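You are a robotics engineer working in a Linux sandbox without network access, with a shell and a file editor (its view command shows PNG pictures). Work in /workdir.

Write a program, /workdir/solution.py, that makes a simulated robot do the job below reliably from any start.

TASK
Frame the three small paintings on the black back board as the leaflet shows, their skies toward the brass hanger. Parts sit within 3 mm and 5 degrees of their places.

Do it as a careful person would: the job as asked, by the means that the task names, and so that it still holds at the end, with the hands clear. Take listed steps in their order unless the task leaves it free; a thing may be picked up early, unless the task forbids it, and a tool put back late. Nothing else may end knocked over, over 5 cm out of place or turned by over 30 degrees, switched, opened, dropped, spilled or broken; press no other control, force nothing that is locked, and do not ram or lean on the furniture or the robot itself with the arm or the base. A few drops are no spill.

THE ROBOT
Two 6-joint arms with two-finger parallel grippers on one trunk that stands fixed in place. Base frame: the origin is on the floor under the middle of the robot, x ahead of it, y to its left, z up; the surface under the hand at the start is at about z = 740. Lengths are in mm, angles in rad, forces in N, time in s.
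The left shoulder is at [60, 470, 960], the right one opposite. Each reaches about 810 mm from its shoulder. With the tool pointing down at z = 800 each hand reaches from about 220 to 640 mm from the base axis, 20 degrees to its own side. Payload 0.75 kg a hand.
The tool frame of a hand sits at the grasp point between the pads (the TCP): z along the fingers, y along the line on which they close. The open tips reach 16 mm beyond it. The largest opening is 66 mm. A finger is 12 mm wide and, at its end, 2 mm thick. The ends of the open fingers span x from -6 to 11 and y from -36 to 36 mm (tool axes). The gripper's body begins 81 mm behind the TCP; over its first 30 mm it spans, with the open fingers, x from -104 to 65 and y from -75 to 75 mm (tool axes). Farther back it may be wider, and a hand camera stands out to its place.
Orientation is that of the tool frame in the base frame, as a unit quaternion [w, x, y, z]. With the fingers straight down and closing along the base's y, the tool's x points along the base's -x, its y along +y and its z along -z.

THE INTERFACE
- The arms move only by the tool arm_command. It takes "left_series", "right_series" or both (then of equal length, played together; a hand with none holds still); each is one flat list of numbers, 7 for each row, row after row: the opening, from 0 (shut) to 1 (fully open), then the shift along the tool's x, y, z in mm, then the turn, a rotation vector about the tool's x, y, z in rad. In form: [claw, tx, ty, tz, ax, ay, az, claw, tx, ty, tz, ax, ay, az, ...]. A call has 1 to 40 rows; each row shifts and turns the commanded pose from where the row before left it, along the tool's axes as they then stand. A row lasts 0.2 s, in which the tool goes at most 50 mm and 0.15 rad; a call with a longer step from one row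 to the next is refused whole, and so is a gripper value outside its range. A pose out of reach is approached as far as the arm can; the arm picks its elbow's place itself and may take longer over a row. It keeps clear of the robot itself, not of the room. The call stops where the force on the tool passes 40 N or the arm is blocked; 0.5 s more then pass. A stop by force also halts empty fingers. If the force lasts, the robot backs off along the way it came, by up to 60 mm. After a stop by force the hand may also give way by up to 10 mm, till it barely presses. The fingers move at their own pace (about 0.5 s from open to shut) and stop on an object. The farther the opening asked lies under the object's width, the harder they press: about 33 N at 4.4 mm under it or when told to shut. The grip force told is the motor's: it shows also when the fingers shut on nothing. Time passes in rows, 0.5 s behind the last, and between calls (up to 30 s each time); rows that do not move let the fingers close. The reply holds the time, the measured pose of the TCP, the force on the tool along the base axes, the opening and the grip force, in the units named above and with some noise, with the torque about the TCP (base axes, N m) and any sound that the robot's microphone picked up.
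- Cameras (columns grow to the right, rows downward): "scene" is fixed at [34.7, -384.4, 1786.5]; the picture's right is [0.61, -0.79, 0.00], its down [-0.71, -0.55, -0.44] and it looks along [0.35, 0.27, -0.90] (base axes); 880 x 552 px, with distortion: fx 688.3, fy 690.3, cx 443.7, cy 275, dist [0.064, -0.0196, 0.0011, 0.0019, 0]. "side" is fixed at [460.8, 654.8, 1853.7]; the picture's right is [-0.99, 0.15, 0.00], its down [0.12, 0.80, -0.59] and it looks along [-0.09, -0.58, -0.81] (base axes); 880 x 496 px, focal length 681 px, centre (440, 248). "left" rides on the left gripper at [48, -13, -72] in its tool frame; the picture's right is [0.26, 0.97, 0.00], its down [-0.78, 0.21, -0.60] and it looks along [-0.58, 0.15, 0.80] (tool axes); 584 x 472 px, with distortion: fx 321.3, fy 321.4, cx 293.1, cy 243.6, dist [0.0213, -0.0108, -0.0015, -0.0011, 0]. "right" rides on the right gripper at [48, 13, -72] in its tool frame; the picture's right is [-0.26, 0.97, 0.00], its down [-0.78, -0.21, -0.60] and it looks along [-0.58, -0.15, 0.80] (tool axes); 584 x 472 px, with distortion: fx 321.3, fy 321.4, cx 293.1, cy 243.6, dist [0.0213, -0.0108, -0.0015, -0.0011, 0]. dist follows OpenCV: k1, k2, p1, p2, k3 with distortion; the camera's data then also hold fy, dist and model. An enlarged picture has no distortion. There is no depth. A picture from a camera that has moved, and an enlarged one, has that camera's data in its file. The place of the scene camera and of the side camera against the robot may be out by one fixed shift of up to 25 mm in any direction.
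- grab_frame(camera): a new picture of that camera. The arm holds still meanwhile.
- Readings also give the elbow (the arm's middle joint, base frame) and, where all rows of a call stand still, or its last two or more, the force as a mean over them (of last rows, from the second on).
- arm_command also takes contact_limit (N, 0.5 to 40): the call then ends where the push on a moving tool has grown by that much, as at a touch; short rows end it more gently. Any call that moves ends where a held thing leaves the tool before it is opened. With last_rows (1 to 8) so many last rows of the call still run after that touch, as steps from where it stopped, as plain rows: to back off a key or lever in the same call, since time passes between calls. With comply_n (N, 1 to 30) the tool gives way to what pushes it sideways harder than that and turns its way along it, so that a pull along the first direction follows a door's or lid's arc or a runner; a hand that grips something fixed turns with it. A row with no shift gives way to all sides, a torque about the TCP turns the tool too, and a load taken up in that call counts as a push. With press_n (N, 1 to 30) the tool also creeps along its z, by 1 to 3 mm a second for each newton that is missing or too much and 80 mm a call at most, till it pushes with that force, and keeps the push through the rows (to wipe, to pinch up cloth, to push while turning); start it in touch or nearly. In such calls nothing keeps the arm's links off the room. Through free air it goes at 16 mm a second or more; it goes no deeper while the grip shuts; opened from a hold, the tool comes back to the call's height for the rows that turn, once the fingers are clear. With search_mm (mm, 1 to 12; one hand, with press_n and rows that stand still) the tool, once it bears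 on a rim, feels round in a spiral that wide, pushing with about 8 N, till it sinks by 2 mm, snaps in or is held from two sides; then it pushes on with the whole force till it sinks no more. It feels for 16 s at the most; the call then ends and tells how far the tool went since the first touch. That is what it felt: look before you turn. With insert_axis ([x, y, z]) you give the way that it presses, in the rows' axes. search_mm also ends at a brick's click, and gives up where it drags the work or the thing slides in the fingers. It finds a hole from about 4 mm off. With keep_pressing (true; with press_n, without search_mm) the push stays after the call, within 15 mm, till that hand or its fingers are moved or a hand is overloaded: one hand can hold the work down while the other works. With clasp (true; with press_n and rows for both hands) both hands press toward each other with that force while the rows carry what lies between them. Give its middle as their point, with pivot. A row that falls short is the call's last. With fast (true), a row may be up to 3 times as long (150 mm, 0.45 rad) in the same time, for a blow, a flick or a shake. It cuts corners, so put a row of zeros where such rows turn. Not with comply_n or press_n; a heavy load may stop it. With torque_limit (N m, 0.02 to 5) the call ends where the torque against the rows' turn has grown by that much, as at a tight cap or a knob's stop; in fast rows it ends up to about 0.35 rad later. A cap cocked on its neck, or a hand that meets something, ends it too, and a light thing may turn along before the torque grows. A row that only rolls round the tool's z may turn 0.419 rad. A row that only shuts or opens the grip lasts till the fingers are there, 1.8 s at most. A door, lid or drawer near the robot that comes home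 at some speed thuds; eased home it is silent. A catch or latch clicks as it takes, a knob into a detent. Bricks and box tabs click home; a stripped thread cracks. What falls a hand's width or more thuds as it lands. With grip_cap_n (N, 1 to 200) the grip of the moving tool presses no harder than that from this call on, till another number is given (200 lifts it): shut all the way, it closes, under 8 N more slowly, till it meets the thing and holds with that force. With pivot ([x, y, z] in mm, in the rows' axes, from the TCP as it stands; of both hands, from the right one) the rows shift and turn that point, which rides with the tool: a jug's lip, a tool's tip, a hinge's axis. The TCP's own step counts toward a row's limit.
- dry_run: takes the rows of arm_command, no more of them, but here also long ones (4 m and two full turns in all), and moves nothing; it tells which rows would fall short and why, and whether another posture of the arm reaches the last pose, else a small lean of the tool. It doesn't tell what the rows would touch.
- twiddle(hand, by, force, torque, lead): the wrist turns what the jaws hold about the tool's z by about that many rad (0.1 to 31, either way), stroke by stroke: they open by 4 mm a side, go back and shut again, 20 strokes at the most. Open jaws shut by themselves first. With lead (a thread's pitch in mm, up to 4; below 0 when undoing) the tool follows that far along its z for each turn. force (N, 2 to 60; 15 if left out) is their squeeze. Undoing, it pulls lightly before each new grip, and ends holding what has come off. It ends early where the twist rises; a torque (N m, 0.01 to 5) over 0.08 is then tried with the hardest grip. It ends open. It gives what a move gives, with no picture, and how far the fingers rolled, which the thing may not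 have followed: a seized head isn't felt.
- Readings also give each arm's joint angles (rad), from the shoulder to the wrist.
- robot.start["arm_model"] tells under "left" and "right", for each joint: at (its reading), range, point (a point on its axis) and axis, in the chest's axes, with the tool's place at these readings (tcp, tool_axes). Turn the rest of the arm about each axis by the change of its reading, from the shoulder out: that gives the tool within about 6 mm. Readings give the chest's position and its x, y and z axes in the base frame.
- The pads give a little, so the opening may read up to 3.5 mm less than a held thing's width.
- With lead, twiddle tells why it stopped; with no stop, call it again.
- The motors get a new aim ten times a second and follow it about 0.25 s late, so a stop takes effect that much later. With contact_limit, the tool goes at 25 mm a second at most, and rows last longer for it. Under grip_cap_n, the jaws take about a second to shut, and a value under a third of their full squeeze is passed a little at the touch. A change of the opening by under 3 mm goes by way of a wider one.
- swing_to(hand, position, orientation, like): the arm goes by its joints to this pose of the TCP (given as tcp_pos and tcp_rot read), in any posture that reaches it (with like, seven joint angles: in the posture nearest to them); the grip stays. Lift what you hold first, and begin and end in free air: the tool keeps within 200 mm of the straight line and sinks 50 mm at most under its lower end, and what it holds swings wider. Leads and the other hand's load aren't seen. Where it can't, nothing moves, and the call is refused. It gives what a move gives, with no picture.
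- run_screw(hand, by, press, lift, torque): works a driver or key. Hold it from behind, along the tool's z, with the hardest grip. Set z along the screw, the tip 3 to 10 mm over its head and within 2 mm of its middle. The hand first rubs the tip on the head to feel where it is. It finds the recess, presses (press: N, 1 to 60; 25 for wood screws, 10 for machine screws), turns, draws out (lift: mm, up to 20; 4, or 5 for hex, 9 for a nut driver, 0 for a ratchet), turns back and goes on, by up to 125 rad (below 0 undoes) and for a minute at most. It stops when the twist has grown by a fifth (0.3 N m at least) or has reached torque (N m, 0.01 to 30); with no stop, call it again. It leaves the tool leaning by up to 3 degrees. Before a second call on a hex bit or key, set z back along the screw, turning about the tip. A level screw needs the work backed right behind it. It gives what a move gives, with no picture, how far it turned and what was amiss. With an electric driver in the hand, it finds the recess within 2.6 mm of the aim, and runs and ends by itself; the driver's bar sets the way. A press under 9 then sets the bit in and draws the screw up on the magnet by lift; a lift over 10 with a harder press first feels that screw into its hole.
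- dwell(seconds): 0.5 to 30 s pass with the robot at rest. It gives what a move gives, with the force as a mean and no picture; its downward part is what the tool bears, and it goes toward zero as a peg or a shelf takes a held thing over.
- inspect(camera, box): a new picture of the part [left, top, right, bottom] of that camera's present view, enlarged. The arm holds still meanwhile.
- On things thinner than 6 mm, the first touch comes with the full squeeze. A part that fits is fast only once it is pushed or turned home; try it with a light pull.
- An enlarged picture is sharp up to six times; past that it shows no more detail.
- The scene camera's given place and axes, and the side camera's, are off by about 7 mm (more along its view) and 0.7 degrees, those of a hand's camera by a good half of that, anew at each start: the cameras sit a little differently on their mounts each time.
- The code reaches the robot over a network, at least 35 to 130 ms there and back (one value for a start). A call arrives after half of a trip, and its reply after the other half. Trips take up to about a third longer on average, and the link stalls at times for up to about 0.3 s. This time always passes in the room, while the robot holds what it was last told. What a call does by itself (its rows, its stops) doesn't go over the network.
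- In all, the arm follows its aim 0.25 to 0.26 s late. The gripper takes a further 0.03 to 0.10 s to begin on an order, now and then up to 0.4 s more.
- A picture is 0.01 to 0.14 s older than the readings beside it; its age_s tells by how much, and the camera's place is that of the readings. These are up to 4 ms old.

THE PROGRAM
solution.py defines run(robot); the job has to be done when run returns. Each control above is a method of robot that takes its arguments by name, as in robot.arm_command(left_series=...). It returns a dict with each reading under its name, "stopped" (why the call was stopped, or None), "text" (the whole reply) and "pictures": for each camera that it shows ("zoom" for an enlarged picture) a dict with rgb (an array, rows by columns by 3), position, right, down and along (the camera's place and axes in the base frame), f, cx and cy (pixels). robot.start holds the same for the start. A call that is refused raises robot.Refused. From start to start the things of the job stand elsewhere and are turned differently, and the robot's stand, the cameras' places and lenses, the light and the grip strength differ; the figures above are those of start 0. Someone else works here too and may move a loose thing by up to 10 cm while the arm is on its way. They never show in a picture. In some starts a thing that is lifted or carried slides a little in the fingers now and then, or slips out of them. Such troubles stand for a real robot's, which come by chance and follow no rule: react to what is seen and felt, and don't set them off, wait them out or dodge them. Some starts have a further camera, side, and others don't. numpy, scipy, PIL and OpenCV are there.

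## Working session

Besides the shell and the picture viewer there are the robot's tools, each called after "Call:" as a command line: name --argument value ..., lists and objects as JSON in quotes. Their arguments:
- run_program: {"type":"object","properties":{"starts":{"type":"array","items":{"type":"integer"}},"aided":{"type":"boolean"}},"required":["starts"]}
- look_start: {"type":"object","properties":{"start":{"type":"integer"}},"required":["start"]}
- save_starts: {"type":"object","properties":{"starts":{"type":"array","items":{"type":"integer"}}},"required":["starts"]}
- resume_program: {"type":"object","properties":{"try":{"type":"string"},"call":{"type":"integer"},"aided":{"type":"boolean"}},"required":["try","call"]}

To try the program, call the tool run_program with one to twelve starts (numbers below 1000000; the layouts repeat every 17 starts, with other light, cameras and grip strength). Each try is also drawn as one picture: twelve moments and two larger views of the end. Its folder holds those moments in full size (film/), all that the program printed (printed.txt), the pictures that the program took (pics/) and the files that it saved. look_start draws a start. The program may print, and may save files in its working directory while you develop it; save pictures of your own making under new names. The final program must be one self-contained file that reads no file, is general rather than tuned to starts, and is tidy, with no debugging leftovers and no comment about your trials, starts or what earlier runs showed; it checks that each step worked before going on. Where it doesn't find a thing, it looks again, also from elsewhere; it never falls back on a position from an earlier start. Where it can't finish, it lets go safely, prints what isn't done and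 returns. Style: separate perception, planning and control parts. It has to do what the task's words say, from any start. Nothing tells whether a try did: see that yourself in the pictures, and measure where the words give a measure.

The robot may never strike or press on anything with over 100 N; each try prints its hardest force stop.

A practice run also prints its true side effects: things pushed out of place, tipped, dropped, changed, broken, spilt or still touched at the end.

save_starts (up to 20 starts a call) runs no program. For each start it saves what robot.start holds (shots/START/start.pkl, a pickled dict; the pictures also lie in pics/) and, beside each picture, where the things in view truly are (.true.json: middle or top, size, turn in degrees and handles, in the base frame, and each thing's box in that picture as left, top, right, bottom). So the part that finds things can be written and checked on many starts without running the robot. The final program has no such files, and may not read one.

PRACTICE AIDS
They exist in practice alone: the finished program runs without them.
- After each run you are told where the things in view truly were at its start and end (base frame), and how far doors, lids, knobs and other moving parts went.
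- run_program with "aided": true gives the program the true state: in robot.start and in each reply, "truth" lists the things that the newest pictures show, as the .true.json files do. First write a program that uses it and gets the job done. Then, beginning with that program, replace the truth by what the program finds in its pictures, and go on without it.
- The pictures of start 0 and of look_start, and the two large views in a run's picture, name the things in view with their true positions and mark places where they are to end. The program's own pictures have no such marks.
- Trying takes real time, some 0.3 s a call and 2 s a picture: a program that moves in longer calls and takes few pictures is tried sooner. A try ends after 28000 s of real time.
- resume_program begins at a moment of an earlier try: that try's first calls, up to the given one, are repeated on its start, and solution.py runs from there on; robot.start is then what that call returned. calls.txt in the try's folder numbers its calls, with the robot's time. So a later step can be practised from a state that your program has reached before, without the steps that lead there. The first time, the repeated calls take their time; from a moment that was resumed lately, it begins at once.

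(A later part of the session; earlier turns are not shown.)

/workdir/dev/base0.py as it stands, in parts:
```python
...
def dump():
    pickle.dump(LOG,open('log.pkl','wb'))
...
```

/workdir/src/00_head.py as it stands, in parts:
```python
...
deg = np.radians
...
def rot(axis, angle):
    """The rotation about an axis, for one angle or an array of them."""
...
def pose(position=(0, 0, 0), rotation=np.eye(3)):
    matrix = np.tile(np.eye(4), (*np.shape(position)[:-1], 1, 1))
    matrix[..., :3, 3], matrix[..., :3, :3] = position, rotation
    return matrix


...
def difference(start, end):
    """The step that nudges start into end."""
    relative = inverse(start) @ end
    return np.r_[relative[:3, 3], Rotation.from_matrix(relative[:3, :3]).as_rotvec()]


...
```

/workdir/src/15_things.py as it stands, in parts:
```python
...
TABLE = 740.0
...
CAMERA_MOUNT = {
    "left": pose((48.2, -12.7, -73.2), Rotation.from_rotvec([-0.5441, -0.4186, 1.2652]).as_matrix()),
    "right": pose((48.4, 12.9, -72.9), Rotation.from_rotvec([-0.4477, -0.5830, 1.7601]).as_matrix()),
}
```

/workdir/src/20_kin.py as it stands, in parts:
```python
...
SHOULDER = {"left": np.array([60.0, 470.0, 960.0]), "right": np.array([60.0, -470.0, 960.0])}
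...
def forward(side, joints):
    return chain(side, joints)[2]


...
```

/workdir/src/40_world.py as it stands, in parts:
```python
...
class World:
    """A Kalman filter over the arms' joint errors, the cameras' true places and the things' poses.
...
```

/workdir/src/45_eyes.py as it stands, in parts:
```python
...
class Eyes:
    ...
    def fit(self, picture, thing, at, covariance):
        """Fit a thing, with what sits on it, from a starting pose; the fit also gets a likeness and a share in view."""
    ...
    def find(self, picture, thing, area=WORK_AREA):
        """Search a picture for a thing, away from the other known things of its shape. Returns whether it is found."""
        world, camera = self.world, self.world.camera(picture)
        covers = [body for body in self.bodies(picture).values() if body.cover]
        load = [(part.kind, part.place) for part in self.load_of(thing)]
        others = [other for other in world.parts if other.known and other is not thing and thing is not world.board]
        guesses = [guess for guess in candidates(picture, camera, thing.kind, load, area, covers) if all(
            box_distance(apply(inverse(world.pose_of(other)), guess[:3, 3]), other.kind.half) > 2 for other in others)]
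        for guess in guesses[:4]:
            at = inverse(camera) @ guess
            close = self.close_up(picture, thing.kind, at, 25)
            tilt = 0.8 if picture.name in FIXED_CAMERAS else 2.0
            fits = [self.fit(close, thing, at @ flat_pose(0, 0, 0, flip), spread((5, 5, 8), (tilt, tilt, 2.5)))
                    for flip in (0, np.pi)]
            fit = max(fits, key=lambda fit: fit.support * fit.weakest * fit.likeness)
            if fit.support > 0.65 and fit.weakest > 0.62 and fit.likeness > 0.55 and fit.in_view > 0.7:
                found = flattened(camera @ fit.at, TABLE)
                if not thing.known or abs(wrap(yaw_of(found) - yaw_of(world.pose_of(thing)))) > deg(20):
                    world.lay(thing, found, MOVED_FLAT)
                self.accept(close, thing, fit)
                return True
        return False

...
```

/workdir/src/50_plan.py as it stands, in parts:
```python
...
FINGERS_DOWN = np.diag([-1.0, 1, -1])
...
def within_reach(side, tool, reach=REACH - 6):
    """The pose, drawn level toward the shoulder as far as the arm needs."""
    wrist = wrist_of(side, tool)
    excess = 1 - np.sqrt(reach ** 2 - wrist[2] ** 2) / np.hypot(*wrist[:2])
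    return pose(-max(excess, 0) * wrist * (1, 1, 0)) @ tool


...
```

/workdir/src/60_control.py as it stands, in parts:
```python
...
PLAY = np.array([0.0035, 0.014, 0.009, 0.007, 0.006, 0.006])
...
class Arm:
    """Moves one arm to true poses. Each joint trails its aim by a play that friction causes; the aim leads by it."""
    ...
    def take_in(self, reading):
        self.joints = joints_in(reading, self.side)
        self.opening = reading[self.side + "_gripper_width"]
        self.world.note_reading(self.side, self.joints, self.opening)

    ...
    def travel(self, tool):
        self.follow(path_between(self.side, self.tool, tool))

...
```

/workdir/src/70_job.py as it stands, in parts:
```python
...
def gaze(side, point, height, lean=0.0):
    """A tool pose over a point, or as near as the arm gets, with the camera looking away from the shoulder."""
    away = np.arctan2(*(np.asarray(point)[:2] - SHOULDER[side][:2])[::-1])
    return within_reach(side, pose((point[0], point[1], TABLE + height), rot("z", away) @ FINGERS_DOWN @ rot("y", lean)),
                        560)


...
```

```bash
cd /workdir && cat src/70_job.py dev/debug.py dev/build.py dev/lib.py
```

```text
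# ======================================================================================================
# The job
# ======================================================================================================

PARKED = np.array([-1.05, -0.43, 1.99, 0.0, 1.58, 0.0])
CARRY_HEIGHT = 42.0
IN_HAND = spread((0.6, 1.0, 0.6), (1.0, 0.4, 1.0))


def gaze(side, point, height, lean=0.0):
    """A tool pose over a point, or as near as the arm gets, with the camera looking away from the shoulder."""
    away = np.arctan2(*(np.asarray(point)[:2] - SHOULDER[side][:2])[::-1])
    return within_reach(side, pose((point[0], point[1], TABLE + height), rot("z", away) @ FINGERS_DOWN @ rot("y", lean)),
                        560)


class Job:
    def __init__(self, robot):
        self.world = World()
        self.eyes = Eyes(robot, self.world)
        self.arms = {side: Arm(robot, self.world, side) for side in SIDES}
        self.planner = None
        self.start_pictures = [Picture(side, robot.start["pictures"][side]) for side in SIDES]

    # ----- getting ready -----

    def park(self, side):
        arm = self.arms[side]
        if np.abs(arm.joints - PARKED).max() > 0.1:
            if arm.tool[2, 3] < TABLE + 200:
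                arm.travel(within_reach(side, raised(arm.tool, 50), REACH))
                arm.travel(gaze(side, arm.tool[:3, 3], 260))
            arm.swing(PARKED)

    def survey(self):
        """With the arms out of the way, find every thing in the fixed cameras."""
        world, eyes = self.world, self.eyes
        for side in SIDES:
            self.park(side)
        picture = eyes.take("scene")
        for thing in world.things:
            if thing.loose:
                at = world.expect(picture, thing)[0]
                thing.known = eyes.track(eyes.close_up(picture, thing.kind, at, 25), thing)
        for thing in world.things:
            if not thing.known:
                eyes.find(picture, thing)
        if self.planner is None:
            known = [(thing.kind, world.pose_of(thing)) for thing in world.things if thing.known]
            self.planner = Planner(world, TableMap(picture, world.camera(picture), known))
        return picture

    def calibrate(self, side):
        """Learn an arm's joint errors from a few looks at the board and its surroundings."""
        world, eyes, arm = self.world, self.eyes, self.arms[side]
        middle = world.pose_of(world.board)[:3, 3]
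        for look, (height, turn, lean) in enumerate(((230, 0, -0.25), (170, 0.5, -0.1), (170, -0.5, -0.35))):
            tool = gaze(side, (min(middle[0], 450), middle[1]), height, lean)
            arm.travel(within_reach(side, pose(tool[:3, 3], rot("z", turn) @ tool[:3, :3]), 560))
            picture = eyes.take(side)
            eyes.calibrate(picture)
            near = (middle[0] - 140, middle[0] + 140, middle[1] - 140, middle[1] + 140)
            if not (look and eyes.track(picture, world.board) or eyes.find(picture, world.board, near)):
                raise Trouble("the board is not where it was seen")
            self.track_others(picture, world.board)

    def track_others(self, picture, but):
        for thing in self.world.things:
            if thing.loose and thing is not but and self.eyes.in_view(picture, thing) > 0.8:
                self.eyes.track(picture, thing, [spread(0.7, 0.5)])

    # ----- taking and laying down -----

    def look_at(self, side, thing):
        """Refine a thing's pose from the hand; raise Trouble if it is gone or has moved by much."""
        before, picture = self.world.pose_of(thing), self.eyes.take(side)
        if not self.eyes.track(picture, thing):
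            raise Trouble(f"the {thing.kind.name} is not where it was seen")
        step = difference(before, self.world.pose_of(thing))
        if np.linalg.norm(step[:3]) > 20 or np.linalg.norm(step[3:]) > deg(10):
            raise Trouble(f"the {thing.kind.name} has moved")
        return picture

    def reach_for(self, move):
        """Bring the open fingers down around a thing, looking at it on the way."""
        world, arm, thing = self.world, self.arms[move.side], move.thing
        arm.claw = 1.0
        above = within_reach(move.side, raised(world.pose_of(thing) @ move.grasp, 120))
        if arm.tool[2, 3] < above[2, 3] - 30:
            arm.travel(within_reach(move.side, raised(arm.tool, above[2, 3] - arm.tool[2, 3])))
        arm.travel(above)
        self.track_others(self.look_at(move.side, thing), thing)
        arm.travel(raised(world.pose_of(thing) @ move.grasp, 40))
        self.look_at(move.side, thing)
        arm.claw = GRASPS[thing.kind].opening / FULL_OPENING
        arm.settle(raised(world.pose_of(thing) @ move.grasp, 22), 1.5)
        arm.travel(raised(world.pose_of(thing) @ move.grasp, 5))
        arm.settle(world.pose_of(thing) @ move.grasp, 1.0, tries=3)

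    def take(self, move):
        world, arm, thing = self.world, self.arms[move.side], move.thing
        self.reach_for(move)
        arm.grip(0)
        if not -4 < arm.opening - GRASPS[thing.kind].width < 2:
            raise Trouble(f"the fingers did not close on the {thing.kind.name}")
        held = inverse(arm.tool) @ world.pose_of(thing)
        across = np.sign(held[1, 1]) * np.array([0.0, 1, 0])
        square = Rotation.from_rotvec(np.cross(held[:3, 1], across)).as_matrix()
        world.hold(thing, move.side, pose(held[:3, 3] * (1, 0, 1), square @ held[:3, :3]), IN_HAND)
        self.check_grip(thing, self.eyes.take(move.side))

    def check_grip(self, thing, picture):
        if not self.eyes.track(picture, thing, (spread(0.3, 0.3), spread((5, 1, 3), (1, 5, 1)))):
            raise Trouble(f"the {thing.kind.name} is not in the hand as it was")

    def tool_for(self, thing, at):
        return at @ inverse(self.world.in_hand(thing))

    def carry(self, thing, at):
        arm = self.arms[thing.holder]
        now = self.world.pose_of(thing)
        arm.travel(self.tool_for(thing, flattened(now, TABLE + CARRY_HEIGHT)))
        arm.travel(self.tool_for(thing, flattened(at, TABLE + CARRY_HEIGHT)))

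    def let_go(self, thing, opening):
        arm = self.arms[thing.holder]
        arm.follow([arm.tool], free=False)
        at = self.world.pose_of(thing)
        arm.grip(opening)
        self.world.lay(thing, at, spread(1.5, 1.5))
        arm.travel(raised(arm.tool, 35))

    def lay_down(self, move):
        world, arm, thing = self.world, self.arms[move.side], move.thing
        self.take(move)
        self.carry(thing, move.spot)
        self.check_grip(thing, self.eyes.take(move.side))
        arm.settle(self.tool_for(thing, raised(move.spot, 5)), 2.0)
        arm.follow([self.tool_for(thing, raised(move.spot, -1))], free=False)
        self.let_go(thing, GRASPS[thing.kind].opening)
        world.lay(thing, flattened(world.pose_of(thing), TABLE), LIES_FLAT)

    def fit_in(self, move):
        world, arm, part = self.world, self.arms[move.side], move.thing
        self.take(move)
        rim = (BLOCK_TOP if part.kind in PAINTINGS else PIN_TOP) - SLAB
        reach = 45 if part.kind is not LONG else 85

        def tool_at(height):
            return self.tool_for(part, world.pose_of(world.board) @ move.place @ pose((0, 0, height)))

        self.carry(part, world.pose_of(world.board) @ move.place)
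        arm.travel(within_reach(move.side, tool_at(80), REACH))
        for height in (35, rim + 8, rim + 3, rim + 3):
            picture = self.look_at(move.side, world.board)
            self.check_grip(part, picture)
            arm.settle(tool_at(height), 0.6 if height < 30 else 2, reach)
        for height in np.arange(rim + 1, -3, -2.5):
            arm.follow([tool_at(height)], free=height > rim)
            trace("down", height, difference(world.pose_of(world.board) @ move.place, world.pose_of(part)))
        arm.push(4)
        trace("push", 0, difference(world.pose_of(world.board) @ move.place, world.pose_of(part)))
        self.let_go(part, GRASPS[part.kind].width + 6)
        part.place = move.place
        world.loosen(world.board, LIES_FLAT)

    def drag_board(self, move):
        world, arm, board = self.world, self.arms[move.side], self.world.board
        self.reach_for(move)
        arm.push(1.5)
        arm.grip(0)
        start, held = world.pose_of(board), inverse(arm.tool) @ world.pose_of(board)
        count = int(np.linalg.norm(difference(start, move.spot) * (1, 1, 1, 0, 0, 150)) / 10) + 2
        shares = (1 - np.cos(np.pi * np.arange(1, count + 1) / count)) / 2
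        arm.follow([blend(start, move.spot, share) @ inverse(held) for share in shares], free=False)
        arm.follow([arm.tool], free=False)
        at = flattened(arm.tool @ held, TABLE)
        arm.grip(GRASPS[BOARD].opening)
        world.lay(board, at, 4 * LIES_FLAT * np.array([1, 1, 0.25, 0.25, 0.25, 1]))
        arm.travel(within_reach(move.side, raised(arm.tool, 100), REACH))
        self.look_at(move.side, board)

    def do(self, move):
        self.park(SIDES[1 - SIDES.index(move.side)])
        if move.thing is self.world.board:
            self.drag_board(move)
        elif move.place is None:
            self.lay_down(move)
        else:
            self.fit_in(move)

    def run(self):
        for picture in self.start_pictures:
            self.eyes.calibrate(self.eyes.prepare(picture))
        self.survey()
        for side in SIDES:
            self.calibrate(side)
            self.park(side)
        while self.planner.open_places():
            self.do(self.planner.next_move())
        self.survey()


def run(robot):
    Job(robot).run()


# ---------------- development only ----------------
import pickle, time, traceback
np.set_printoptions(precision=2, suppress=True, linewidth=220)
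_LOG = open("log.txt", "w"); _STATE = {"call": 0, "pic": 0, "truth": [], "t": 0}
def trace(*a):
    if a and a[0] in ("down", "push"): a = (a[0], a[1], a[2] * [1, 1, 1, 57.3, 57.3, 57.3])
    print(f"[{_STATE['call']}]", *a, file=_LOG, flush=True)
class _Robot:
    def __init__(s, r): s.r = r; s.start = r.start; s.Refused = r.Refused; _STATE["truth"] = r.start.get("truth", [])
    def __getattr__(s, n):
        def f(**k):
            _STATE["call"] += 1; rep = getattr(s.r, n)(**k)
            if rep.get("stopped"): trace("STOPPED", rep["stopped"], rep["text"][:300])
            elif n == "arm_command" and not rep["text"].startswith("t:"): trace("TEXT", rep["text"].split("\nt:")[0][:200])
            if "truth" in rep and rep.get("pictures"): _STATE["truth"] = rep["truth"]
            return rep
        return f
def _truth(thing, at):
    best = None
    for tr in _STATE["truth"]:
        n = tr["name"].replace(" frame", "")
        if n != thing.kind.name: continue
        T = flat_pose(*tr["centre"][:2], tr["foot_top_z"][0], deg(tr["yaw"]))
        T = T @ pose((0, -13, 0)) if thing.kind is BOARD else T @ flat_pose(0, 0, 0, deg(90)) if thing.kind in PAINTINGS else T
        d = difference(T, at) * [1, 1, 1, 57.3, 57.3, 57.3]
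        if best is None or np.linalg.norm(d[:3]) < np.linalg.norm(best[:3]): best = d
    return "" if best is None else f"err {best.round(1)}"
_fit, _accept, _follow, _do, _cal = Eyes.fit, Eyes.accept, Arm.follow, Job.do, Eyes.calibrate
_FITS = []
def _dfit(s, picture, thing, at, cov):
    f = _fit(s, picture, thing, at, cov)
    if not hasattr(picture, "fits"): picture.fits = []; picture.call = _STATE["call"]
    picture.fits.append(f)
    trace(f"  fit {picture.name} {thing.kind.name[:5]}{'*' if thing.holder else ''} sup {f.support:.2f} wk {f.weakest:.2f} n {f.count:.0f} lk {f.likeness:.2f} v {f.in_view:.2f} d", difference(at, f.at) * [1, 1, 1, 57.3, 57.3, 57.3])
    im = picture.raw[:, :, ::-1].copy()
    for g in picture.fits:
        if g.samples is None: continue
        e = g.samples
        for p, a in zip(picture.distort(e.pixels + e.normal * (e.found * e.agrees)[:, None]), e.agrees):
            cv2.circle(im, tuple(int(v) for v in np.rint((p - 0.5) * 16)), 18, (0, 255, 0) if a else (0, 0, 255), -1, cv2.LINE_AA, 4)
    cv2.imwrite(f"fit_{picture.call:03d}.jpg", im)
    return f
def _daccept(s, picture, thing, fit):
    m = s.world.surprise(picture, thing, fit); _accept(s, picture, thing, fit)
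    r = s.world.rows[thing]
    trace(f"     surprise {m:.0f} sd", np.sqrt(np.diag(s.world.covariance[r, r])) * [1, 1, 1, 57.3, 57.3, 57.3], _truth(thing, s.world.pose_of(thing)))
def _dfollow(s, tools, free=True):
    q0 = s.joints; _follow(s, tools, free); T = np.asarray(tools)[-1]; g = s.world.joints_to_read(s.side, T)
    trace(f"  mv {s.side[0]} n{len(tools)} to", T[:3, 3].round(), "miss", (s.tool - T)[:3, 3].round(1), "dq", np.round(1000 * (g - q0)).astype(int), "e", np.round(1000 * (s.joints - g), 1), "play", np.round(1000 * s.play).astype(int))
def _ddo(s, mv):
    trace("MOVE", mv.thing.kind.name, mv.side, f"lean {np.degrees(np.arcsin(mv.grasp[2, 0])):.0f} off {mv.grasp[0, 3]:.0f} cost {mv.cost:.1f}", "place" if mv.spot is None else (mv.spot[:2, 3], np.degrees(yaw_of(mv.spot)).round()))
    _do(s, mv)
def _dcal(s, picture):
    ok = _cal(s, picture); trace("  mount", picture.name, ok, difference(CAMERA_MOUNT[picture.name], s.world.value[picture.name]) * [1, 1, 1, 57.3, 57.3, 57.3], "joints", np.round(1000 * s.world.value["joints", picture.name])); return ok
Eyes.fit, Eyes.accept, Arm.follow, Job.do, Eyes.calibrate = _dfit, _daccept, _dfollow, _ddo, _dcal
_run = run
def run(robot):
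    t0 = time.time()
    try: _run(_Robot(robot))
    except Exception:
        trace(traceback.format_exc()); print(traceback.format_exc()[-400:])
    trace("real time", time.time() - t0, "cpu", time.process_time())
import glob,sys
s=''.join(open(f).read() for f in sorted(glob.glob('/workdir/src/*.py')))
for extra in sys.argv[1:]: s+=open('/workdir/dev/'+extra+'.py').read()
open('/workdir/solution.py','w').write(s); compile(s,'solution.py','exec'); print(len(s.splitlines()),'lines')
import sys,glob,pickle,time; sys.path.insert(0,'/workdir/dev')
for _f in sorted(glob.glob('/workdir/src/*.py')): exec(compile(open(_f).read(),_f,'exec'))
from data import *
np.set_printoptions(precision=2,suppress=True,linewidth=200)
_s=open('/workdir/dev/geo.py').read(); exec(_s[_s.index('def draw('):_s.index('MOUNTS=')])
def truth_of(tr):
    n=tr['name']; k=BOARD if 'back' in n else LONG if 'long' in n else SHORT if 'short f' in n else {p.name:p for p in PAINTINGS}.get(n)
    if k is None: return None,None
    T=flat_pose(*tr['centre'][:2],tr['foot_top_z'][0],deg(tr['yaw']))
    return k,(T@pose((0,-13,0)) if k is BOARD else T@flat_pose(0,0,0,deg(90)) if k in PAINTINGS else T)
KINDS=(BOARD,FOREST,LAKE,FIELD,LONG,SHORT)
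```

View /workdir/runs/011_start17/fit_028.jpg

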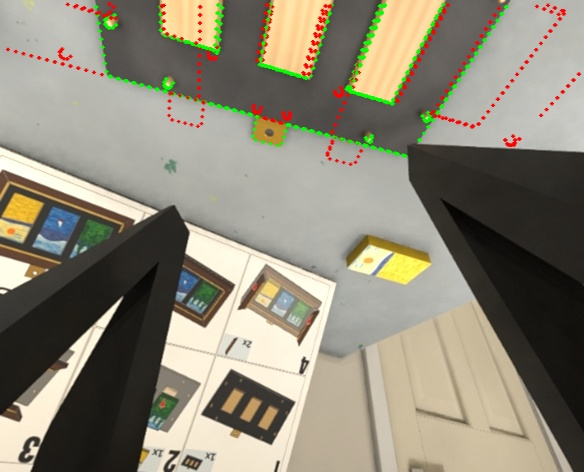

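View /workdir/runs/011_start17/film.png

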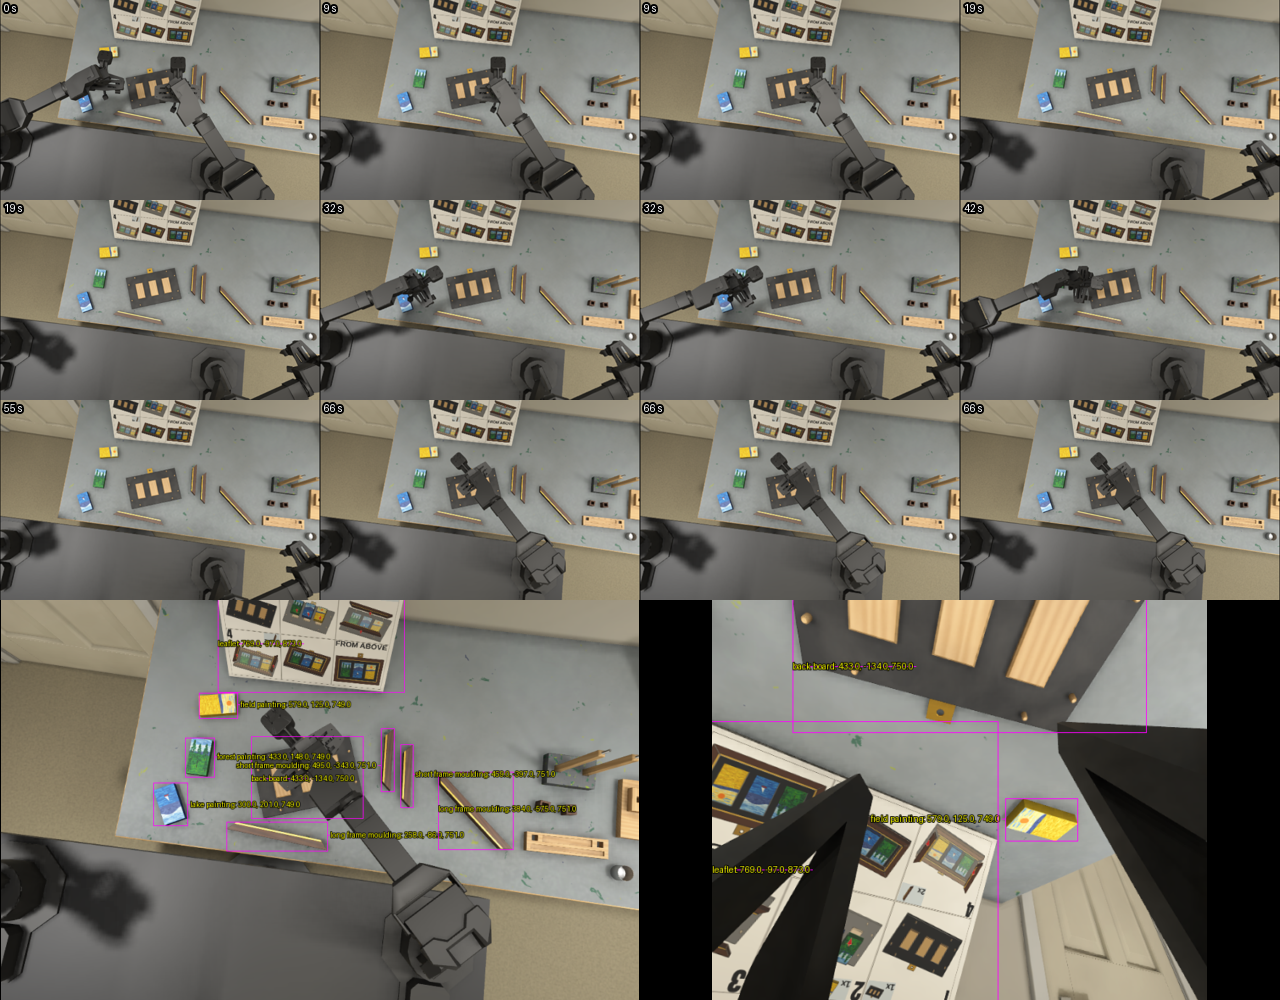

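```bash
cd /workdir && python3 - <<'E'
import re
p='src/70_job.py'; s=open(p).read()
a=s.index('def gaze('); b=s.index('class Job')
s=s[:a]+'''def gaze(side, point, distance, lean=0.0, turn=0.0):
    """A tool pose from which the hand's camera sees a point of the table, looking away from the shoulder."""
    away = np.arctan2(*(np.asarray(point)[:2] - SHOULDER[side][:2])[::-1])
    axes = rot("z", away + turn) @ FINGERS_DOWN @ rot("y", lean)
    sight = CAMERA_MOUNT[side][:3, 3] + distance * rot("y", -deg(20))[:, 2]
    return within_reach(side, pose((point[0], point[1], TABLE) - axes @ sight, axes), 570)


'''+s[b:]
s=s.replace('''        for look, (height, turn, lean) in enumerate(((230, 0, -0.25), (170, 0.5, -0.1), (170, -0.5, -0.35))):
            tool = gaze(side, (min(middle[0], 450), middle[1]), height, lean)
            arm.travel(within_reach(side, pose(tool[:3, 3], rot("z", turn) @ tool[:3, :3]), 560))
''','''        for look, view in enumerate(((330, -0.2, 0), (270, -0.1, 0.5), (270, -0.3, -0.5))):
            arm.travel(gaze(side, middle, *view))
''')
s=s.replace("arm.travel(gaze(side, arm.tool[:3, 3], 260))","arm.travel(gaze(side, arm.tool[:3, 3], 340))")
open(p,'w').write(s)
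p='src/45_eyes.py'; s=open(p).read()
s=s.replace("fit.likeness > 0.55 and fit.in_view > 0.7:","fit.likeness > 0.55 and (fit.in_view > 0.7 or fit.count > 120):")
open(p,'w').write(s)
E
python3 dev/build.py debug
```

```text
1591 lines
```

Call:
run_program --starts '[17]' --aided true

```text
start 17: the program ran to its end; ended at 243 s after 124 calls; force stops 0; side effects: tri lake is still touched; picture: runs/012_start17/film.png
truly, at the start (base frame, mm): back board middle [433.0, -134.0, 750.0], turned -70.0 degrees; forest painting middle [433.0, 148.0, 749.0], turned -90.0 degrees; lake painting middle [300.0, 201.0, 749.0], turned 118.0 degrees; field painting middle [579.0, 125.0, 749.0], turned -167.0 degrees; long frame moulding middle [258.0, -86.0, 751.0], turned -94.0 degrees; long frame moulding middle [384.0, -575.0, 751.0], turned 48.0 degrees; short frame moulding middle [495.0, -343.0, 751.0], turned 3.0 degrees; short frame moulding middle [459.0, -397.0, 751.0], turned 4.0 degrees
truly, at the end (base frame, mm): back board middle [419.0, -49.0, 750.0], turned -102.0 degrees; forest painting middle [421.0, 22.0, 760.0], turned -102.0 degrees; lake painting middle [406.0, -44.0, 794.0], turned -102.0 degrees; field painting middle [579.0, 125.0, 749.0], turned -167.0 degrees; long frame moulding middle [258.0, -86.0, 751.0], turned -94.0 degrees; long frame moulding middle [384.0, -575.0, 751.0], turned 48.0 degrees; short frame moulding middle [495.0, -343.0, 751.0], turned 3.0 degrees; short frame moulding middle [459.0, -397.0, 751.0], turned 4.0 degrees; leaflet middle [769.0, -97.0, 873.0], turned -88.0 degrees; grooved ledge middle [335.0, -815.0, 748.0], turned -88.0 degrees; square collar middle [425.0, -750.0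, 753.0], turned -97.0 degrees; square collar middle [425.0, -815.0, 753.0], turned -83.0 degrees; easel post middle [525.0, -775.0, 851.0], turned -90.0 degrees
)
    ~~~^^^^^^^
  File "solution.py", line 1512, in do
    self.fit_in(move)
    ~~~~~~~~~~~^^^^^^
  File "solution.py", line 1478, in fit_in
    self.check_grip(part, picture)
    ~~~~~~~~~~~~~~~^^^^^^^^^^^^^^^
  File "solution.py", line 1436, in check_grip
    raise Trouble(f"the {thing.kind.name} is not in the hand as it was")
<run_path>.Trouble: the lake painting is not in the hand as it was
```

```bash
cd /workdir && awk -F'[][]' '$2>=34' runs/012_start17/log.txt | cut -c1-190 | grep -v "^ " | head -210
```

```text
[34]   mv r n10 to [ 295. -233.  987.] miss [-0.9  1.6  1.5] dq [-136 -107  -29  242  362 -834] e [-0.2 -4.4 -0.   9.6 -2.8 -8.1] play [ 4 14  9  8  6  9]
[35] MOVE back board right lean 0 off 0 cost 33.8 (array([400., -40.]), np.float64(-105.0))
[36]   mv r n28 to [ 425. -137.  885.] miss [-3.9 -3.  -7.6] dq [1780  985 -658   33 -321  514] e [ 0.4  9.6 10.6  1.4  4.8 -0.4] play [ 4 14  9  7  6  9]
[37]   fit right back  sup 0.95 wk 0.94 n 256 lk 0.96 v 0.59 d [ 1.25 -0.67 -1.27  0.03 -0.01 -0.  ]
[37]      surprise 4 sd [1.31 1.37 0.14 0.05 0.04 0.26] err [ 1.   0.1  0.3  0.   0.  -0.2]
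[38]   mv r n4 to [ 424. -139.  805.] miss [ 2.3 -2.1 -0.1] dq [  -1  108   74   -1 -206   -1] e [-3.   1.3 -2.  -9.4  0.8 -6.4] play [ 2 14  9  4  6  9]
[39]   fit right back  sup 0.94 wk 0.94 n 335 lk 0.94 v 0.39 d [ 0.16 -0.41  0.21  0.03  0.16 -0.05]
[39]      surprise 2 sd [1.28 1.19 0.14 0.05 0.04 0.25] err [ 1.1 -0.1  0.3  0.   0.  -0.2]
[40]   mv r n2 to [ 423. -139.  787.] miss [0.2 1.  0.5] dq [  2  30  12  11 -43   6] e [-0.3 -1.4  0.7  4.4 -4.2  5.8] play [ 3 14  9  3  6  8]
[41]   mv r n2 to [ 423. -139.  770.] miss [ 0.1 -0.2 -0.6] dq [  0  34   2  -5 -32  -6] e [ 0.1  0.1  2.2 -1.6 -3.9 -3.6] play [ 3 14  9  2  6  7]
[42]   mv r n2 to [ 423. -139.  765.] miss [1.6 1.6 1.9] dq [ 0 10 -2  2 -6  4] e [-0.   1.  -9.8  0.6  6.4 -0.3] play [ 3 14  6  2  6  7]
[43]   mv r n2 to [ 423. -139.  765.] miss [1.4 1.4 1.4] dq [ 0 -1 10 -1 -6  0] e [-0.2  0.8 -7.4  0.8  3.1  7.1] play [ 3 14  8  2  6  7]
[44]   mv r n2 to [ 423. -139.  765.] miss [0.5 0.6 0.2] dq [ 0 -1  7 -1 -3 -7] e [-0.2  1.  -2.9  1.3  0.5 -5.2] play [ 3 14  8  3  6  6]
[47]   mv r n15 to [402. -41. 765.] miss [ 6.7 -9.1  0.3] dq [ 161  188 -378   -3  194  768] e [-15.9  -7.4  13.8 -12.3  -1.3 -30. ] play [ 3 14  8  3  6  6]
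[48]   mv r n1 to [408. -50. 765.] miss [ 0.  -0.1  0. ] dq [0 0 0 0 0 0] e [ 0.2  0.6 -1.2 -0.8  1.7  1.3] play [ 3 14  8  3  6  6]
[50]   mv r n5 to [409. -51. 865.] miss [-1.5 -1.6 -6.2] dq [   0 -141  -80    1  221   -4] e [ 0.7  7.6  7.1 -1.5 -2.2  3.8] play [ 3 14  8  3  6  7]
[51]   fit right back  sup 0.96 wk 0.95 n 280 lk 0.96 v 0.51 d [-0.2  -0.11  0.09 -0.06 -0.04  1.47]
[51]      surprise 0 sd [1.03 1.36 0.15 0.05 0.05 0.3 ] err [ 1.8  1.   0.  -0.  -0.  -0.5]
[51] MOVE forest painting left lean 0 off -3 cost 3.3 place
[52]   mv r n3 to [407. -53. 909.] miss [0.6 0.3 0.2] dq [  0 -39 -96   0 135  -2] e [-0.1  1.3 -2.9 -1.2  0.   0.2] play [ 3 14  8  3  6  7]
[53]   mv r n16 to [ 374. -113.  987.] miss [-2.8 -3.6  1.5] dq [  -34  -332   310    19     4 -1154] e [  0.2 -11.2  12.8  -1.9   7.1   1.8] play [ 3 14  8  3  6  7]
[58]   mv l n61 to [431. 147. 880.] miss [-0.1  4.4 -4.6] dq [ 1800   977  -644   -40  -384 -2431] e [-3.9  9.2  0.4 -7.1 10.5 10.6] play [ 2 14  9  3  6  4]
[59]   fit left fores sup 0.84 wk 0.78 n 46 lk 0.69 v 0.98 d [-4.75  1.83 -2.14  0.19  0.31 -0.2 ]
[59]      surprise 12 sd [1.56 1.1  0.14 0.05 0.05 0.22] err [-1.8 -1.7 -0.1 -0.   0.   0.4]
[59]   fit left lake  sup 1.00 wk 1.00 n 46 lk 0.82 v 0.84 d [ 0.11 -0.27 -1.97  0.5   0.55 -0.19]
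[59]      surprise 4 sd [1.52 1.23 0.15 0.05 0.05 0.22] err [ 3.6  0.9 -0.   0.   0.   0.3]
[60]   mv l n4 to [428. 146. 800.] miss [1.3 0.9 0.1] dq [   7  101   97    6 -219   -8] e [-1.9 -1.5  2.2 -3.4 -4.6 -8.5] play [ 2 14  9  3  6  4]
[61]   fit left fores sup 0.96 wk 0.95 n 73 lk 0.67 v 0.97 d [-0.9  -0.09 -2.14  0.06  0.42 -0.31]
[61]      surprise 9 sd [1.53 1.05 0.14 0.05 0.05 0.21] err [-2.3 -1.3 -0.1 -0.   0.   0.4]
[62]   mv l n2 to [428. 147. 782.] miss [-0.  -0.4 -1.5] dq [  3  37   5   3 -37   7] e [ 0.4  2.2  1.5  0.7 -6.2  2.4] play [ 2 14  9  3  6  4]
[63]   mv l n2 to [428. 147. 765.] miss [-0.7 -0.1  0.5] dq [  0  31   1  -1 -30  -2] e [ 1.  -4.   5.9  0.3 -5.   3.5] play [ 3 14  9  3  6  5]
[64]   mv l n2 to [428. 147. 760.] miss [ 2.2 -2.5 -0.1] dq [-1 14 -6  0 -5 -3] e [ -0.4   7.7 -15.1   4.1   4.2  -2. ] play [ 3 14  4  3  6  5]
[65]   mv l n2 to [428. 147. 760.] miss [ 0.8 -0.7 -0.1] dq [ 0 -8 15 -4 -4  2] e [ 0.1  0.9 -1.5 -0.1 -3.5  2.5] play [ 3 14  4  3  6  4]
[66]   mv l n2 to [428. 147. 760.] miss [-1.3  1.   0.8] dq [ 0 -1  1  0  4 -3] e [ 0.7 -3.8  4.3 -1.6  3.9  0.3] play [ 3 14  4  3  5  4]
[68]   fit left fores* sup 0.93 wk 0.89 n 104 lk 0.64 v 0.90 d [-1.31 -0.8  -1.12 -0.18  0.24 -0.  ]
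[68]      surprise 7 sd [0.18 0.16 0.3  0.46 0.17 0.12] err [-3.4 -1.1 -0.8  0.7  0.2  0. ]
[69]   mv l n2 to [425. 150. 804.] miss [-0.6 -1.  -0.3] dq [ -4 -89   2  10  76  -9] e [ 3.8  0.5  0.2 -4.1 -1.6  2. ] play [ 4 14  4  3  5  4]
[70]   mv l n6 to [418.  20. 804.] miss [-1.9  1.3 -2. ] dq [ 176  332 -648    4  316  -31] e [ 0.4  5.  -2.9  2.6 11.  -3.6] play [ 4 14  4  3  5  4]
[71]   mv l n3 to [418.  20. 850.] miss [ 2.2  2.6 -3.4] dq [  0 -54 -58  -3  99   4] e [-4.6  0.8  9.8 -3.3 -9.  -0.7] play [ 2 15  4  2  5  4]
[72]   fit left back  sup 0.99 wk 0.94 n 118 lk 0.92 v 0.26 d [-1.26 -3.83  1.39  0.15  0.21 -0.07]
[72]      surprise 18 sd [0.8  1.04 0.15 0.05 0.05 0.22] err [ 1.2 -1.4  0.1 -0.   0.  -0.1]
[72]   fit left fores* sup 0.90 wk 0.85 n 96 lk 0.74 v 0.90 d [-0.23 -0.14 -0.45 -0.13  0.1  -0.01]
[72]      surprise 1 sd [0.13 0.12 0.23 0.38 0.14 0.09] err [-3.  -0.4 -2.   0.1 -0.   0.2]
[73]   mv l n2 to [415.  22. 805.] miss [ 1.9 -1.2  5.2] dq [   8   30   79    2 -111    3] e [-0.1 -6.1 -5.9 -3.6  2.   4.6] play [ 2 16  4  3  5  4]
[74]   mv l n2 to [415.  22. 805.] miss [ 0.3 -0.2 -1.6] dq [ 0  6  6  4 -2 -5] e [-0.1  2.8 -0.1 -0.7 -3.7 -1.6] play [ 2 16  4  3  5  3]
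[75]   fit left back  sup 1.00 wk 1.00 n 113 lk 0.89 v 0.22 d [-0.55 -0.05  0.82  0.2  -0.06  0.1 ]
[75]      surprise 2 sd [0.78 1.01 0.15 0.05 0.05 0.22] err [ 1.1 -1.5  0.1  0.   0.  -0.1]
[75]   fit left fores* sup 0.90 wk 0.84 n 93 lk 0.71 v 0.90 d [-0.12 -0.1  -0.27 -0.05  0.02  0.02]
[75]      surprise 1 sd [0.11 0.1  0.19 0.31 0.11 0.07] err [-3.1 -0.9 -2.7  0.   0.  -0.2]
[76]   mv l n2 to [415.  22. 786.] miss [-1.3 -0.9  0.2] dq [  0  22  18   0 -40   2] e [ 2.5  3.6 -7.7  0.9  8.6 -2.4] play [ 2 16  4  3  5  4]
[77]   mv l n2 to [415.  22. 786.] miss [-1.5 -0.4 -1.8] dq [-2 -3  7 -1 -8  2] e [ 1.7  1.5  3.4  2.2 -2.9  2. ] play [ 2 17  4  4  5  4]
[78]   mv l n2 to [415.  22. 786.] miss [-0.4  0.5  1.2] dq [-2 -1 -4 -2  3 -2] e [-1.  -2.3  0.3  2.7  4.8 -9.1] play [ 2 17  4  4  3  2]
[79]   mv l n2 to [415.  22. 786.] miss [ 1.6  0.2 -0.4] dq [ 1  2 -1 -3 -5  9] e [-0.2  1.3 -1.1 -6.4 -3.8  3.4] play [ 2 16  4  4  2  2]
[80]   mv l n2 to [415.  22. 786.] miss [-1.5 -0.8  0.7] dq [ 0 -1  1  6  4 -3] e [ 0.2 -3.6  4.8  8.1 -2.2 -4.2] play [ 2 15  3  2  3  2]
[81]   mv l n2 to [415.  22. 786.] miss [-0.8  0.3  0.4] dq [ 0  4 -5 -8  2  4] e [ 0.1 -4.5  7.7  2.  -3.7 -1.8] play [ 2 17  6  3  3  2]
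[82]   fit left back  sup 1.00 wk 1.00 n 123 lk 0.89 v 0.21 d [-0.36 -0.1   0.25  0.05  0.02  0.06]
[82]      surprise 1 sd [0.77 0.99 0.14 0.05 0.05 0.21] err [ 1.  -1.5  0.1  0.   0.  -0.1]
[82]   fit left fores* sup 0.87 wk 0.79 n 92 lk 0.70 v 0.90 d [-0.09 -0.06 -0.22 -0.02  0.03  0.04]
[82]      surprise 0 sd [0.1  0.09 0.17 0.27 0.1  0.06] err [-2.3 -1.1 -2.1 -0.1  0.1 -0.2]
[83]   mv l n2 to [415.  22. 781.] miss [0.3 0.1 1. ] dq [ 0 11 -3 -2 -7  2] e [ 0.4 -0.7 -2.  -3.   3.   0. ] play [ 2 17  6  3  4  2]
[84]   mv l n2 to [415.  22. 781.] miss [-0.5  0.6 -1.6] dq [ 0  1  2  3 -3  0] e [ 0.9  3.9 -2.2 -2.4  3.7  8.6] play [ 3 17  7  4  4  2]
[85]   mv l n2 to [415.  22. 781.] miss [-0.8 -0.3 -0.9] dq [-1 -4  2  2 -4 -9] e [ 0.4  2.5 -2.   3.2  1.9  5.5] play [ 3 18  7  4  4  2]
[86]   mv l n2 to [415.  22. 781.] miss [ 1.1 -0.4  1.2] dq [ 0 -2  2 -3 -2 -5] e [ 0.4 -3.   2.  -4.4 -5.2 -0.7] play [ 3 18  7  2  4  2]
[87]   mv l n2 to [415.  22. 781.] miss [-0.3 -0.5  0.6] dq [ 0  3 -2  4  5  1] e [ 0.2 -3.4  4.6  2.2 -4.6 -3.4] play [ 3 19  8  2  5  2]
[88]   mv l n2 to [415.  22. 781.] miss [ 0.   0.9 -1.4] dq [ 0  3 -5 -2  5  3] e [-0.6  3.1 -1.1 -1.1  2.2  0.2] play [ 3 19  8  2  5  2]
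[89]   fit left back  sup 0.99 wk 0.99 n 129 lk 0.89 v 0.20 d [-0.15 -0.09  0.32  0.12  0.08 -0.02]
[89]      surprise 1 sd [0.76 0.97 0.14 0.05 0.05 0.21] err [ 1.  -1.6  0.1  0.   0.  -0.1]
[89]   fit left fores* sup 0.83 wk 0.75 n 88 lk 0.70 v 0.90 d [-0.08 -0.07 -0.15 -0.07  0.06  0.05]
[89]      surprise 0 sd [0.09 0.08 0.15 0.25 0.09 0.06] err [-2.5 -1.1 -3.   0.2  0.2 -0.1]
[90]   mv l n2 to [415.  22. 781.] miss [1.1 0.2 1.6] dq [ 1 -4  3  0 -3  0] e [-1.3 -1.5 -2.7 -1.3  2.5  0.8] play [ 3 18  9  2  6  2]
[91]   mv l n2 to [415.  22. 781.] miss [-0.7  1.2 -3.7] dq [ 1  2  2  1 -2 -1] e [-0.4  4.2  4.8  0.1 -4.   3.1] play [ 3 17  9  2  6  2]
[92]   mv l n2 to [415.  22. 781.] miss [ 0.3 -0.4  3.1] dq [ 0 -4 -5  0  4 -3] e [  0.1   2.8 -16.4   0.   18.6  -2.8] play [ 3 18  3  2  2  2]
[93]   mv l n2 to [415.  22. 781.] miss [ 1.3 -2.   3.3] dq [  0  -3  16   0 -18   3] e [-0.1 -2.3 -7.   1.6  0.2 -3.1] play [ 3 18  6  2  2  3]
[94]   mv l n2 to [415.  22. 781.] miss [-1.5  0.5 -3.2] dq [ 0  2  7 -2  0  3] e [ 1.5  3.4  4.6 -0.3 -3.1  1.2] play [ 3 17  6  2  2  3]
[95]   mv l n2 to [415.  22. 781.] miss [ 0.3 -0.7 -0.2] dq [-2 -3 -5  0  3 -1] e [ 1.7  1.6 -2.6 -4.  -1.4  6.2] play [ 4 17  5  2  2  3]
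[96]   mv l n1 to [415.  22. 779.] miss [-0.5  0.7 -4.3] dq [-2  2  3  4 -2 -6] e [ -0.   -0.4  16.   -0.1 -18.7   5. ] play [ 4 17  3  2  2  4]
[96] down 8.299999999999999 [-0.6   0.56  3.97 -0.11 -0.14  0.28]
[97]   mv l n1 to [415.  22. 776.] miss [-0.7  0.5  2. ] dq [  0   5 -16   0  14  -5] e [ 0.4 -5.5  3.9  0.   3.5  5. ] play [ 4 17  3  2  2  4]
[97] down 5.799999999999999 [-0.82  0.39  7.8   0.07  0.08  0.26]
[98]   mv l n1 to [415.  22. 774.] miss [ 0.4 -0.5  3.6] dq [ 0 10 -3  0 -8 -5] e [  0.1  -0.9 -11.   -0.3  13.4   3.3] play [ 4 17  3  2  2  4]
[98] down 3.299999999999999 [ 0.51 -0.38  6.94  0.07  0.06  0.18]
[99]   mv l n1 to [415.  22. 771.] miss [ 0.4 -1.   4.9] dq [  0   5  11   0 -18  -3] e [ 0.  -4.7 -7.8  1.5 10.9  3.1] play [ 4 17  3  2  2  4]
[99] down 0.7999999999999989 [ 0.59 -0.88  5.75 -0.12 -0.02  0.2 ]
[100]   mv l n1 to [415.  22. 769.] miss [ 0.4 -1.   7.2] dq [  0   9   8  -2 -16  -3] e [ 0.  -8.9 -7.6  1.5 14.4  1.1] play [ 4 17  3  2  2  4]
[100] down -1.700000000000001 [ 0.61 -0.91  5.54 -0.14 -0.04  0.09]
[101] push 0 [-1.34  0.79  2.09  0.32  0.57 -0.01]
[102]   mv l n1 to [414.  23. 773.] miss [-0.4  0.5  1.2] dq [0 0 0 0 0 0] e [ 0.2  1.8 -7.9 -0.6 13.   0.1] play [ 4 17  3  2  2  4]
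[104]   mv l n2 to [414.  24. 809.] miss [-0.2  0.9  4.9] dq [  0 -51 -20   0  71   0] e [ -0.1 -13.9  10.5  -1.7   0.5  -1.2] play [ 4 13  6  2  2  4]
[104] MOVE lake painting left lean 10 off -15 cost 4.0 place
[105]   mv l n4 to [414.  25. 880.] miss [ 1.2  1.  -0.7] dq [   0  -57 -114    0  171    0] e [ -2.6   6.7 -10.4  -0.2   8.8   0.6] play [ 4 13  6  2  2  4]
[108]   mv l n56 to [310. 207. 880.] miss [ 1.2 -0.4  5.1] dq [-176 -696 1214  187 -469 3573] e [ -2.9 -15.7   2.4   3.5  -3.2  -0.5] play [ 4 13  6  2  2  4]
[109]   fit left lake  sup 0.95 wk 0.93 n 59 lk 0.79 v 1.00 d [-0.42  0.18 -2.25 -0.01  0.06 -0.19]
[109]      surprise 5 sd [0.93 0.91 0.15 0.05 0.05 0.17] err [ 2.9 -0.1 -0.1  0.   0.   0.2]
[110]   mv l n4 to [311. 207. 800.] miss [-0.2 -0.5 -0. ] dq [   3  188   66   32 -232  -60] e [ -1.2   1.1  -1.    6.1   1.4 -14. ] play [ 4 13  6  2  2  4]
[111]   fit left lake  sup 0.92 wk 0.82 n 80 lk 0.76 v 0.95 d [-0.63  0.21 -2.38  0.19  0.15 -0.11]
[111]      surprise 11 sd [0.85 0.89 0.14 0.05 0.05 0.16] err [ 2.8 -0.3 -0.1  0.   0.   0.2]
[112]   mv l n2 to [311. 207. 782.] miss [-0.1 -0.6 -0.7] dq [  1  47   6   5 -53  -4] e [ 2.2  4.8 -5.5 -3.   5.   1.8] play [ 4 13  6  2  2  4]
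[113]   mv l n2 to [311. 207. 765.] miss [-0.5  0.2  0.3] dq [ -2  39   7  15 -50 -18] e [ 2.7 -3.3  4.2 -4.5 -4.5 10.2] play [ 5 13  6  2  2  4]
[114]   mv l n2 to [311. 207. 760.] miss [ 0.2  0.2 -0. ] dq [ -3  17  -4   8  -8 -15] e [-0.4 -1.9  3.8  1.  -6.3  0.1] play [ 5 13  7  2  2  4]
[116]   fit left lake * sup 0.86 wk 0.64 n 80 lk 0.68 v 0.83 d [-0.86 -0.8  -1.36  0.35  0.12  0.01]
[116]      surprise 6 sd [0.21 0.18 0.32 0.61 0.25 0.13] err [ 2.1 -0.4 -1.   0.9  0.1  0.4]
[117]   mv l n2 to [312. 207. 802.] miss [ 0.7 -0.7 -2.3] dq [   2 -104  -21  -37  135   52] e [-1.   7.3 -1.9  4.4 -6.4 -5.6] play [ 5 13  7  3  2  5]
[120]   mv l n55 to [390. -44. 802.] miss [-1.8  1.1 -4.8] dq [  322   659 -1278  -347   414 -3342] e [ 2.   9.8 -4.3 -1.   7.2  0.8] play [ 5 13  7  3  2  5]
[121]   mv l n3 to [390. -44. 849.] miss [ 2.7  2.5 -5.5] dq [ -2 -54 -65   4 106 -15] e [-6.4 10.6 -3.2  1.6  0.8 -7.8] play [ 3 16  7  3  2  5]
[122]   fit left back  sup 0.95 wk 0.86 n 139 lk 0.86 v 0.27 d [-1.89 -1.15  0.48  0.03 -0.08  0.21]
[122]      surprise 2 sd [0.89 0.93 0.2  0.07 0.07 0.21] err [ 0.2 -2.3  0.1  0.   0.   0. ]
[122]   fit left lake * sup 0.79 wk 0.74 n 65 lk 0.70 v 0.83 d [-0.29 -0.16 -0.46 -0.44  0.04 -0.02]
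[122]      surprise 1 sd [0.16 0.13 0.25 0.47 0.2  0.1 ] err [-1.9  0.1 -2.6  0.2  0.4 -0.2]
[123]   mv l n2 to [389. -42. 804.] miss [0.3 1.5 0.6] dq [   6   21   91   -8 -117   27] e [-2.2 -7.  11.6  1.4 -3.9 -1.8] play [ 4 19  7  3  2  6]
[124]   fit left back  sup 0.95 wk 0.94 n 155 lk 0.85 v 0.26 d [ 0.38  0.22  1.07  0.34 -0.07  0.08]
[124]      surprise 5 sd [0.85 0.89 0.2  0.07 0.07 0.19] err [ 0.3 -2.4  0.2  0.  -0.   0.1]
[124]   fit left lake * sup 0.78 wk 0.46 n 73 lk 0.70 v 0.83 d [-0.05  0.01 -0.27  0.15 -0.19 -0.02]
[124]   fit left lake * sup 0.78 wk 0.46 n 72 lk 0.70 v 0.83 d [-0.07  0.04 -0.29  0.3  -0.35  0.01]
[124] Traceback (most recent call last):
[124] real time 154.20538973808289 cpu 14.063849076
```

```bash
cd /workdir && cat > dev/exp1.py <<'E'

import pickle
def run(robot):
    world = World(); arm = Arm(robot, world, "left"); log = []
    arm.travel(pose((400, 40, 830), rot("z", -0.3) @ FINGERS_DOWN))
    def note(tag, r):
        arm.take_in(r); log.append((tag, r["t"], arm.aim.copy(), arm.joints.copy(), r["left_contact_force"]))
    def go(tag, aim, n=1):
        tools = [forward("left", q) for q in np.linspace(arm.aim, aim, n + 1)]
        rows = sum([[1.0, *difference(a, b).tolist()] for a, b in zip(tools, tools[1:])], [])
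        arm.aim = aim; note(tag, robot.arm_command(left_series=rows))
    for k in range(4): note("dwell", robot.dwell(seconds=0.5))
    for j in (1, 2, 4, 0, 3, 5):
        for s in [1] * 12 + [-1] * 16 + [1] * 8:
            go(f"j{j}", arm.aim + 0.003 * s * np.eye(6)[j])
        for k in range(2): note("dwell", robot.dwell(seconds=1.0))
    g = np.random.default_rng(0); base = arm.aim.copy()
    for k in range(60):
        go("rand", base + g.uniform(-1, 1, 6) * (PLAY + 0.008), 1 if k < 30 else 5)
        if k % 3 == 0: note("dwell", robot.dwell(seconds=1.0))
    pickle.dump(log, open("log.pkl", "wb"))
E
python3 dev/build.py exp1
```

```text
1548 lines
```

Call:
run_program --starts '[17]' --aided true

```text
start 17: the program ran to its end; ended at 297 s after 313 calls; force stops 0; side effects: none; picture: runs/013_start17/film.png
truly, at the start (base frame, mm): back board middle [433.0, -134.0, 750.0], turned -70.0 degrees; forest painting middle [433.0, 148.0, 749.0], turned -90.0 degrees; lake painting middle [300.0, 201.0, 749.0], turned 118.0 degrees; field painting middle [579.0, 125.0, 749.0], turned -167.0 degrees; long frame moulding middle [258.0, -86.0, 751.0], turned -94.0 degrees; long frame moulding middle [384.0, -575.0, 751.0], turned 48.0 degrees; short frame moulding middle [495.0, -343.0, 751.0], turned 3.0 degrees; short frame moulding middle [459.0, -397.0, 751.0], turned 4.0 degrees
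truly, at the end (base frame, mm): back board middle [433.0, -134.0, 750.0], turned -70.0 degrees; forest painting middle [433.0, 148.0, 749.0], turned -90.0 degrees; lake painting middle [300.0, 201.0, 749.0], turned 118.0 degrees; field painting middle [579.0, 125.0, 749.0], turned -167.0 degrees; long frame moulding middle [258.0, -86.0, 751.0], turned -94.0 degrees; long frame moulding middle [384.0, -575.0, 751.0], turned 48.0 degrees; short frame moulding middle [495.0, -343.0, 751.0], turned 3.0 degrees; short frame moulding middle [459.0, -397.0, 751.0], turned 4.0 degrees; leaflet middle [769.0, -97.0, 873.0], turned -88.0 degrees
```

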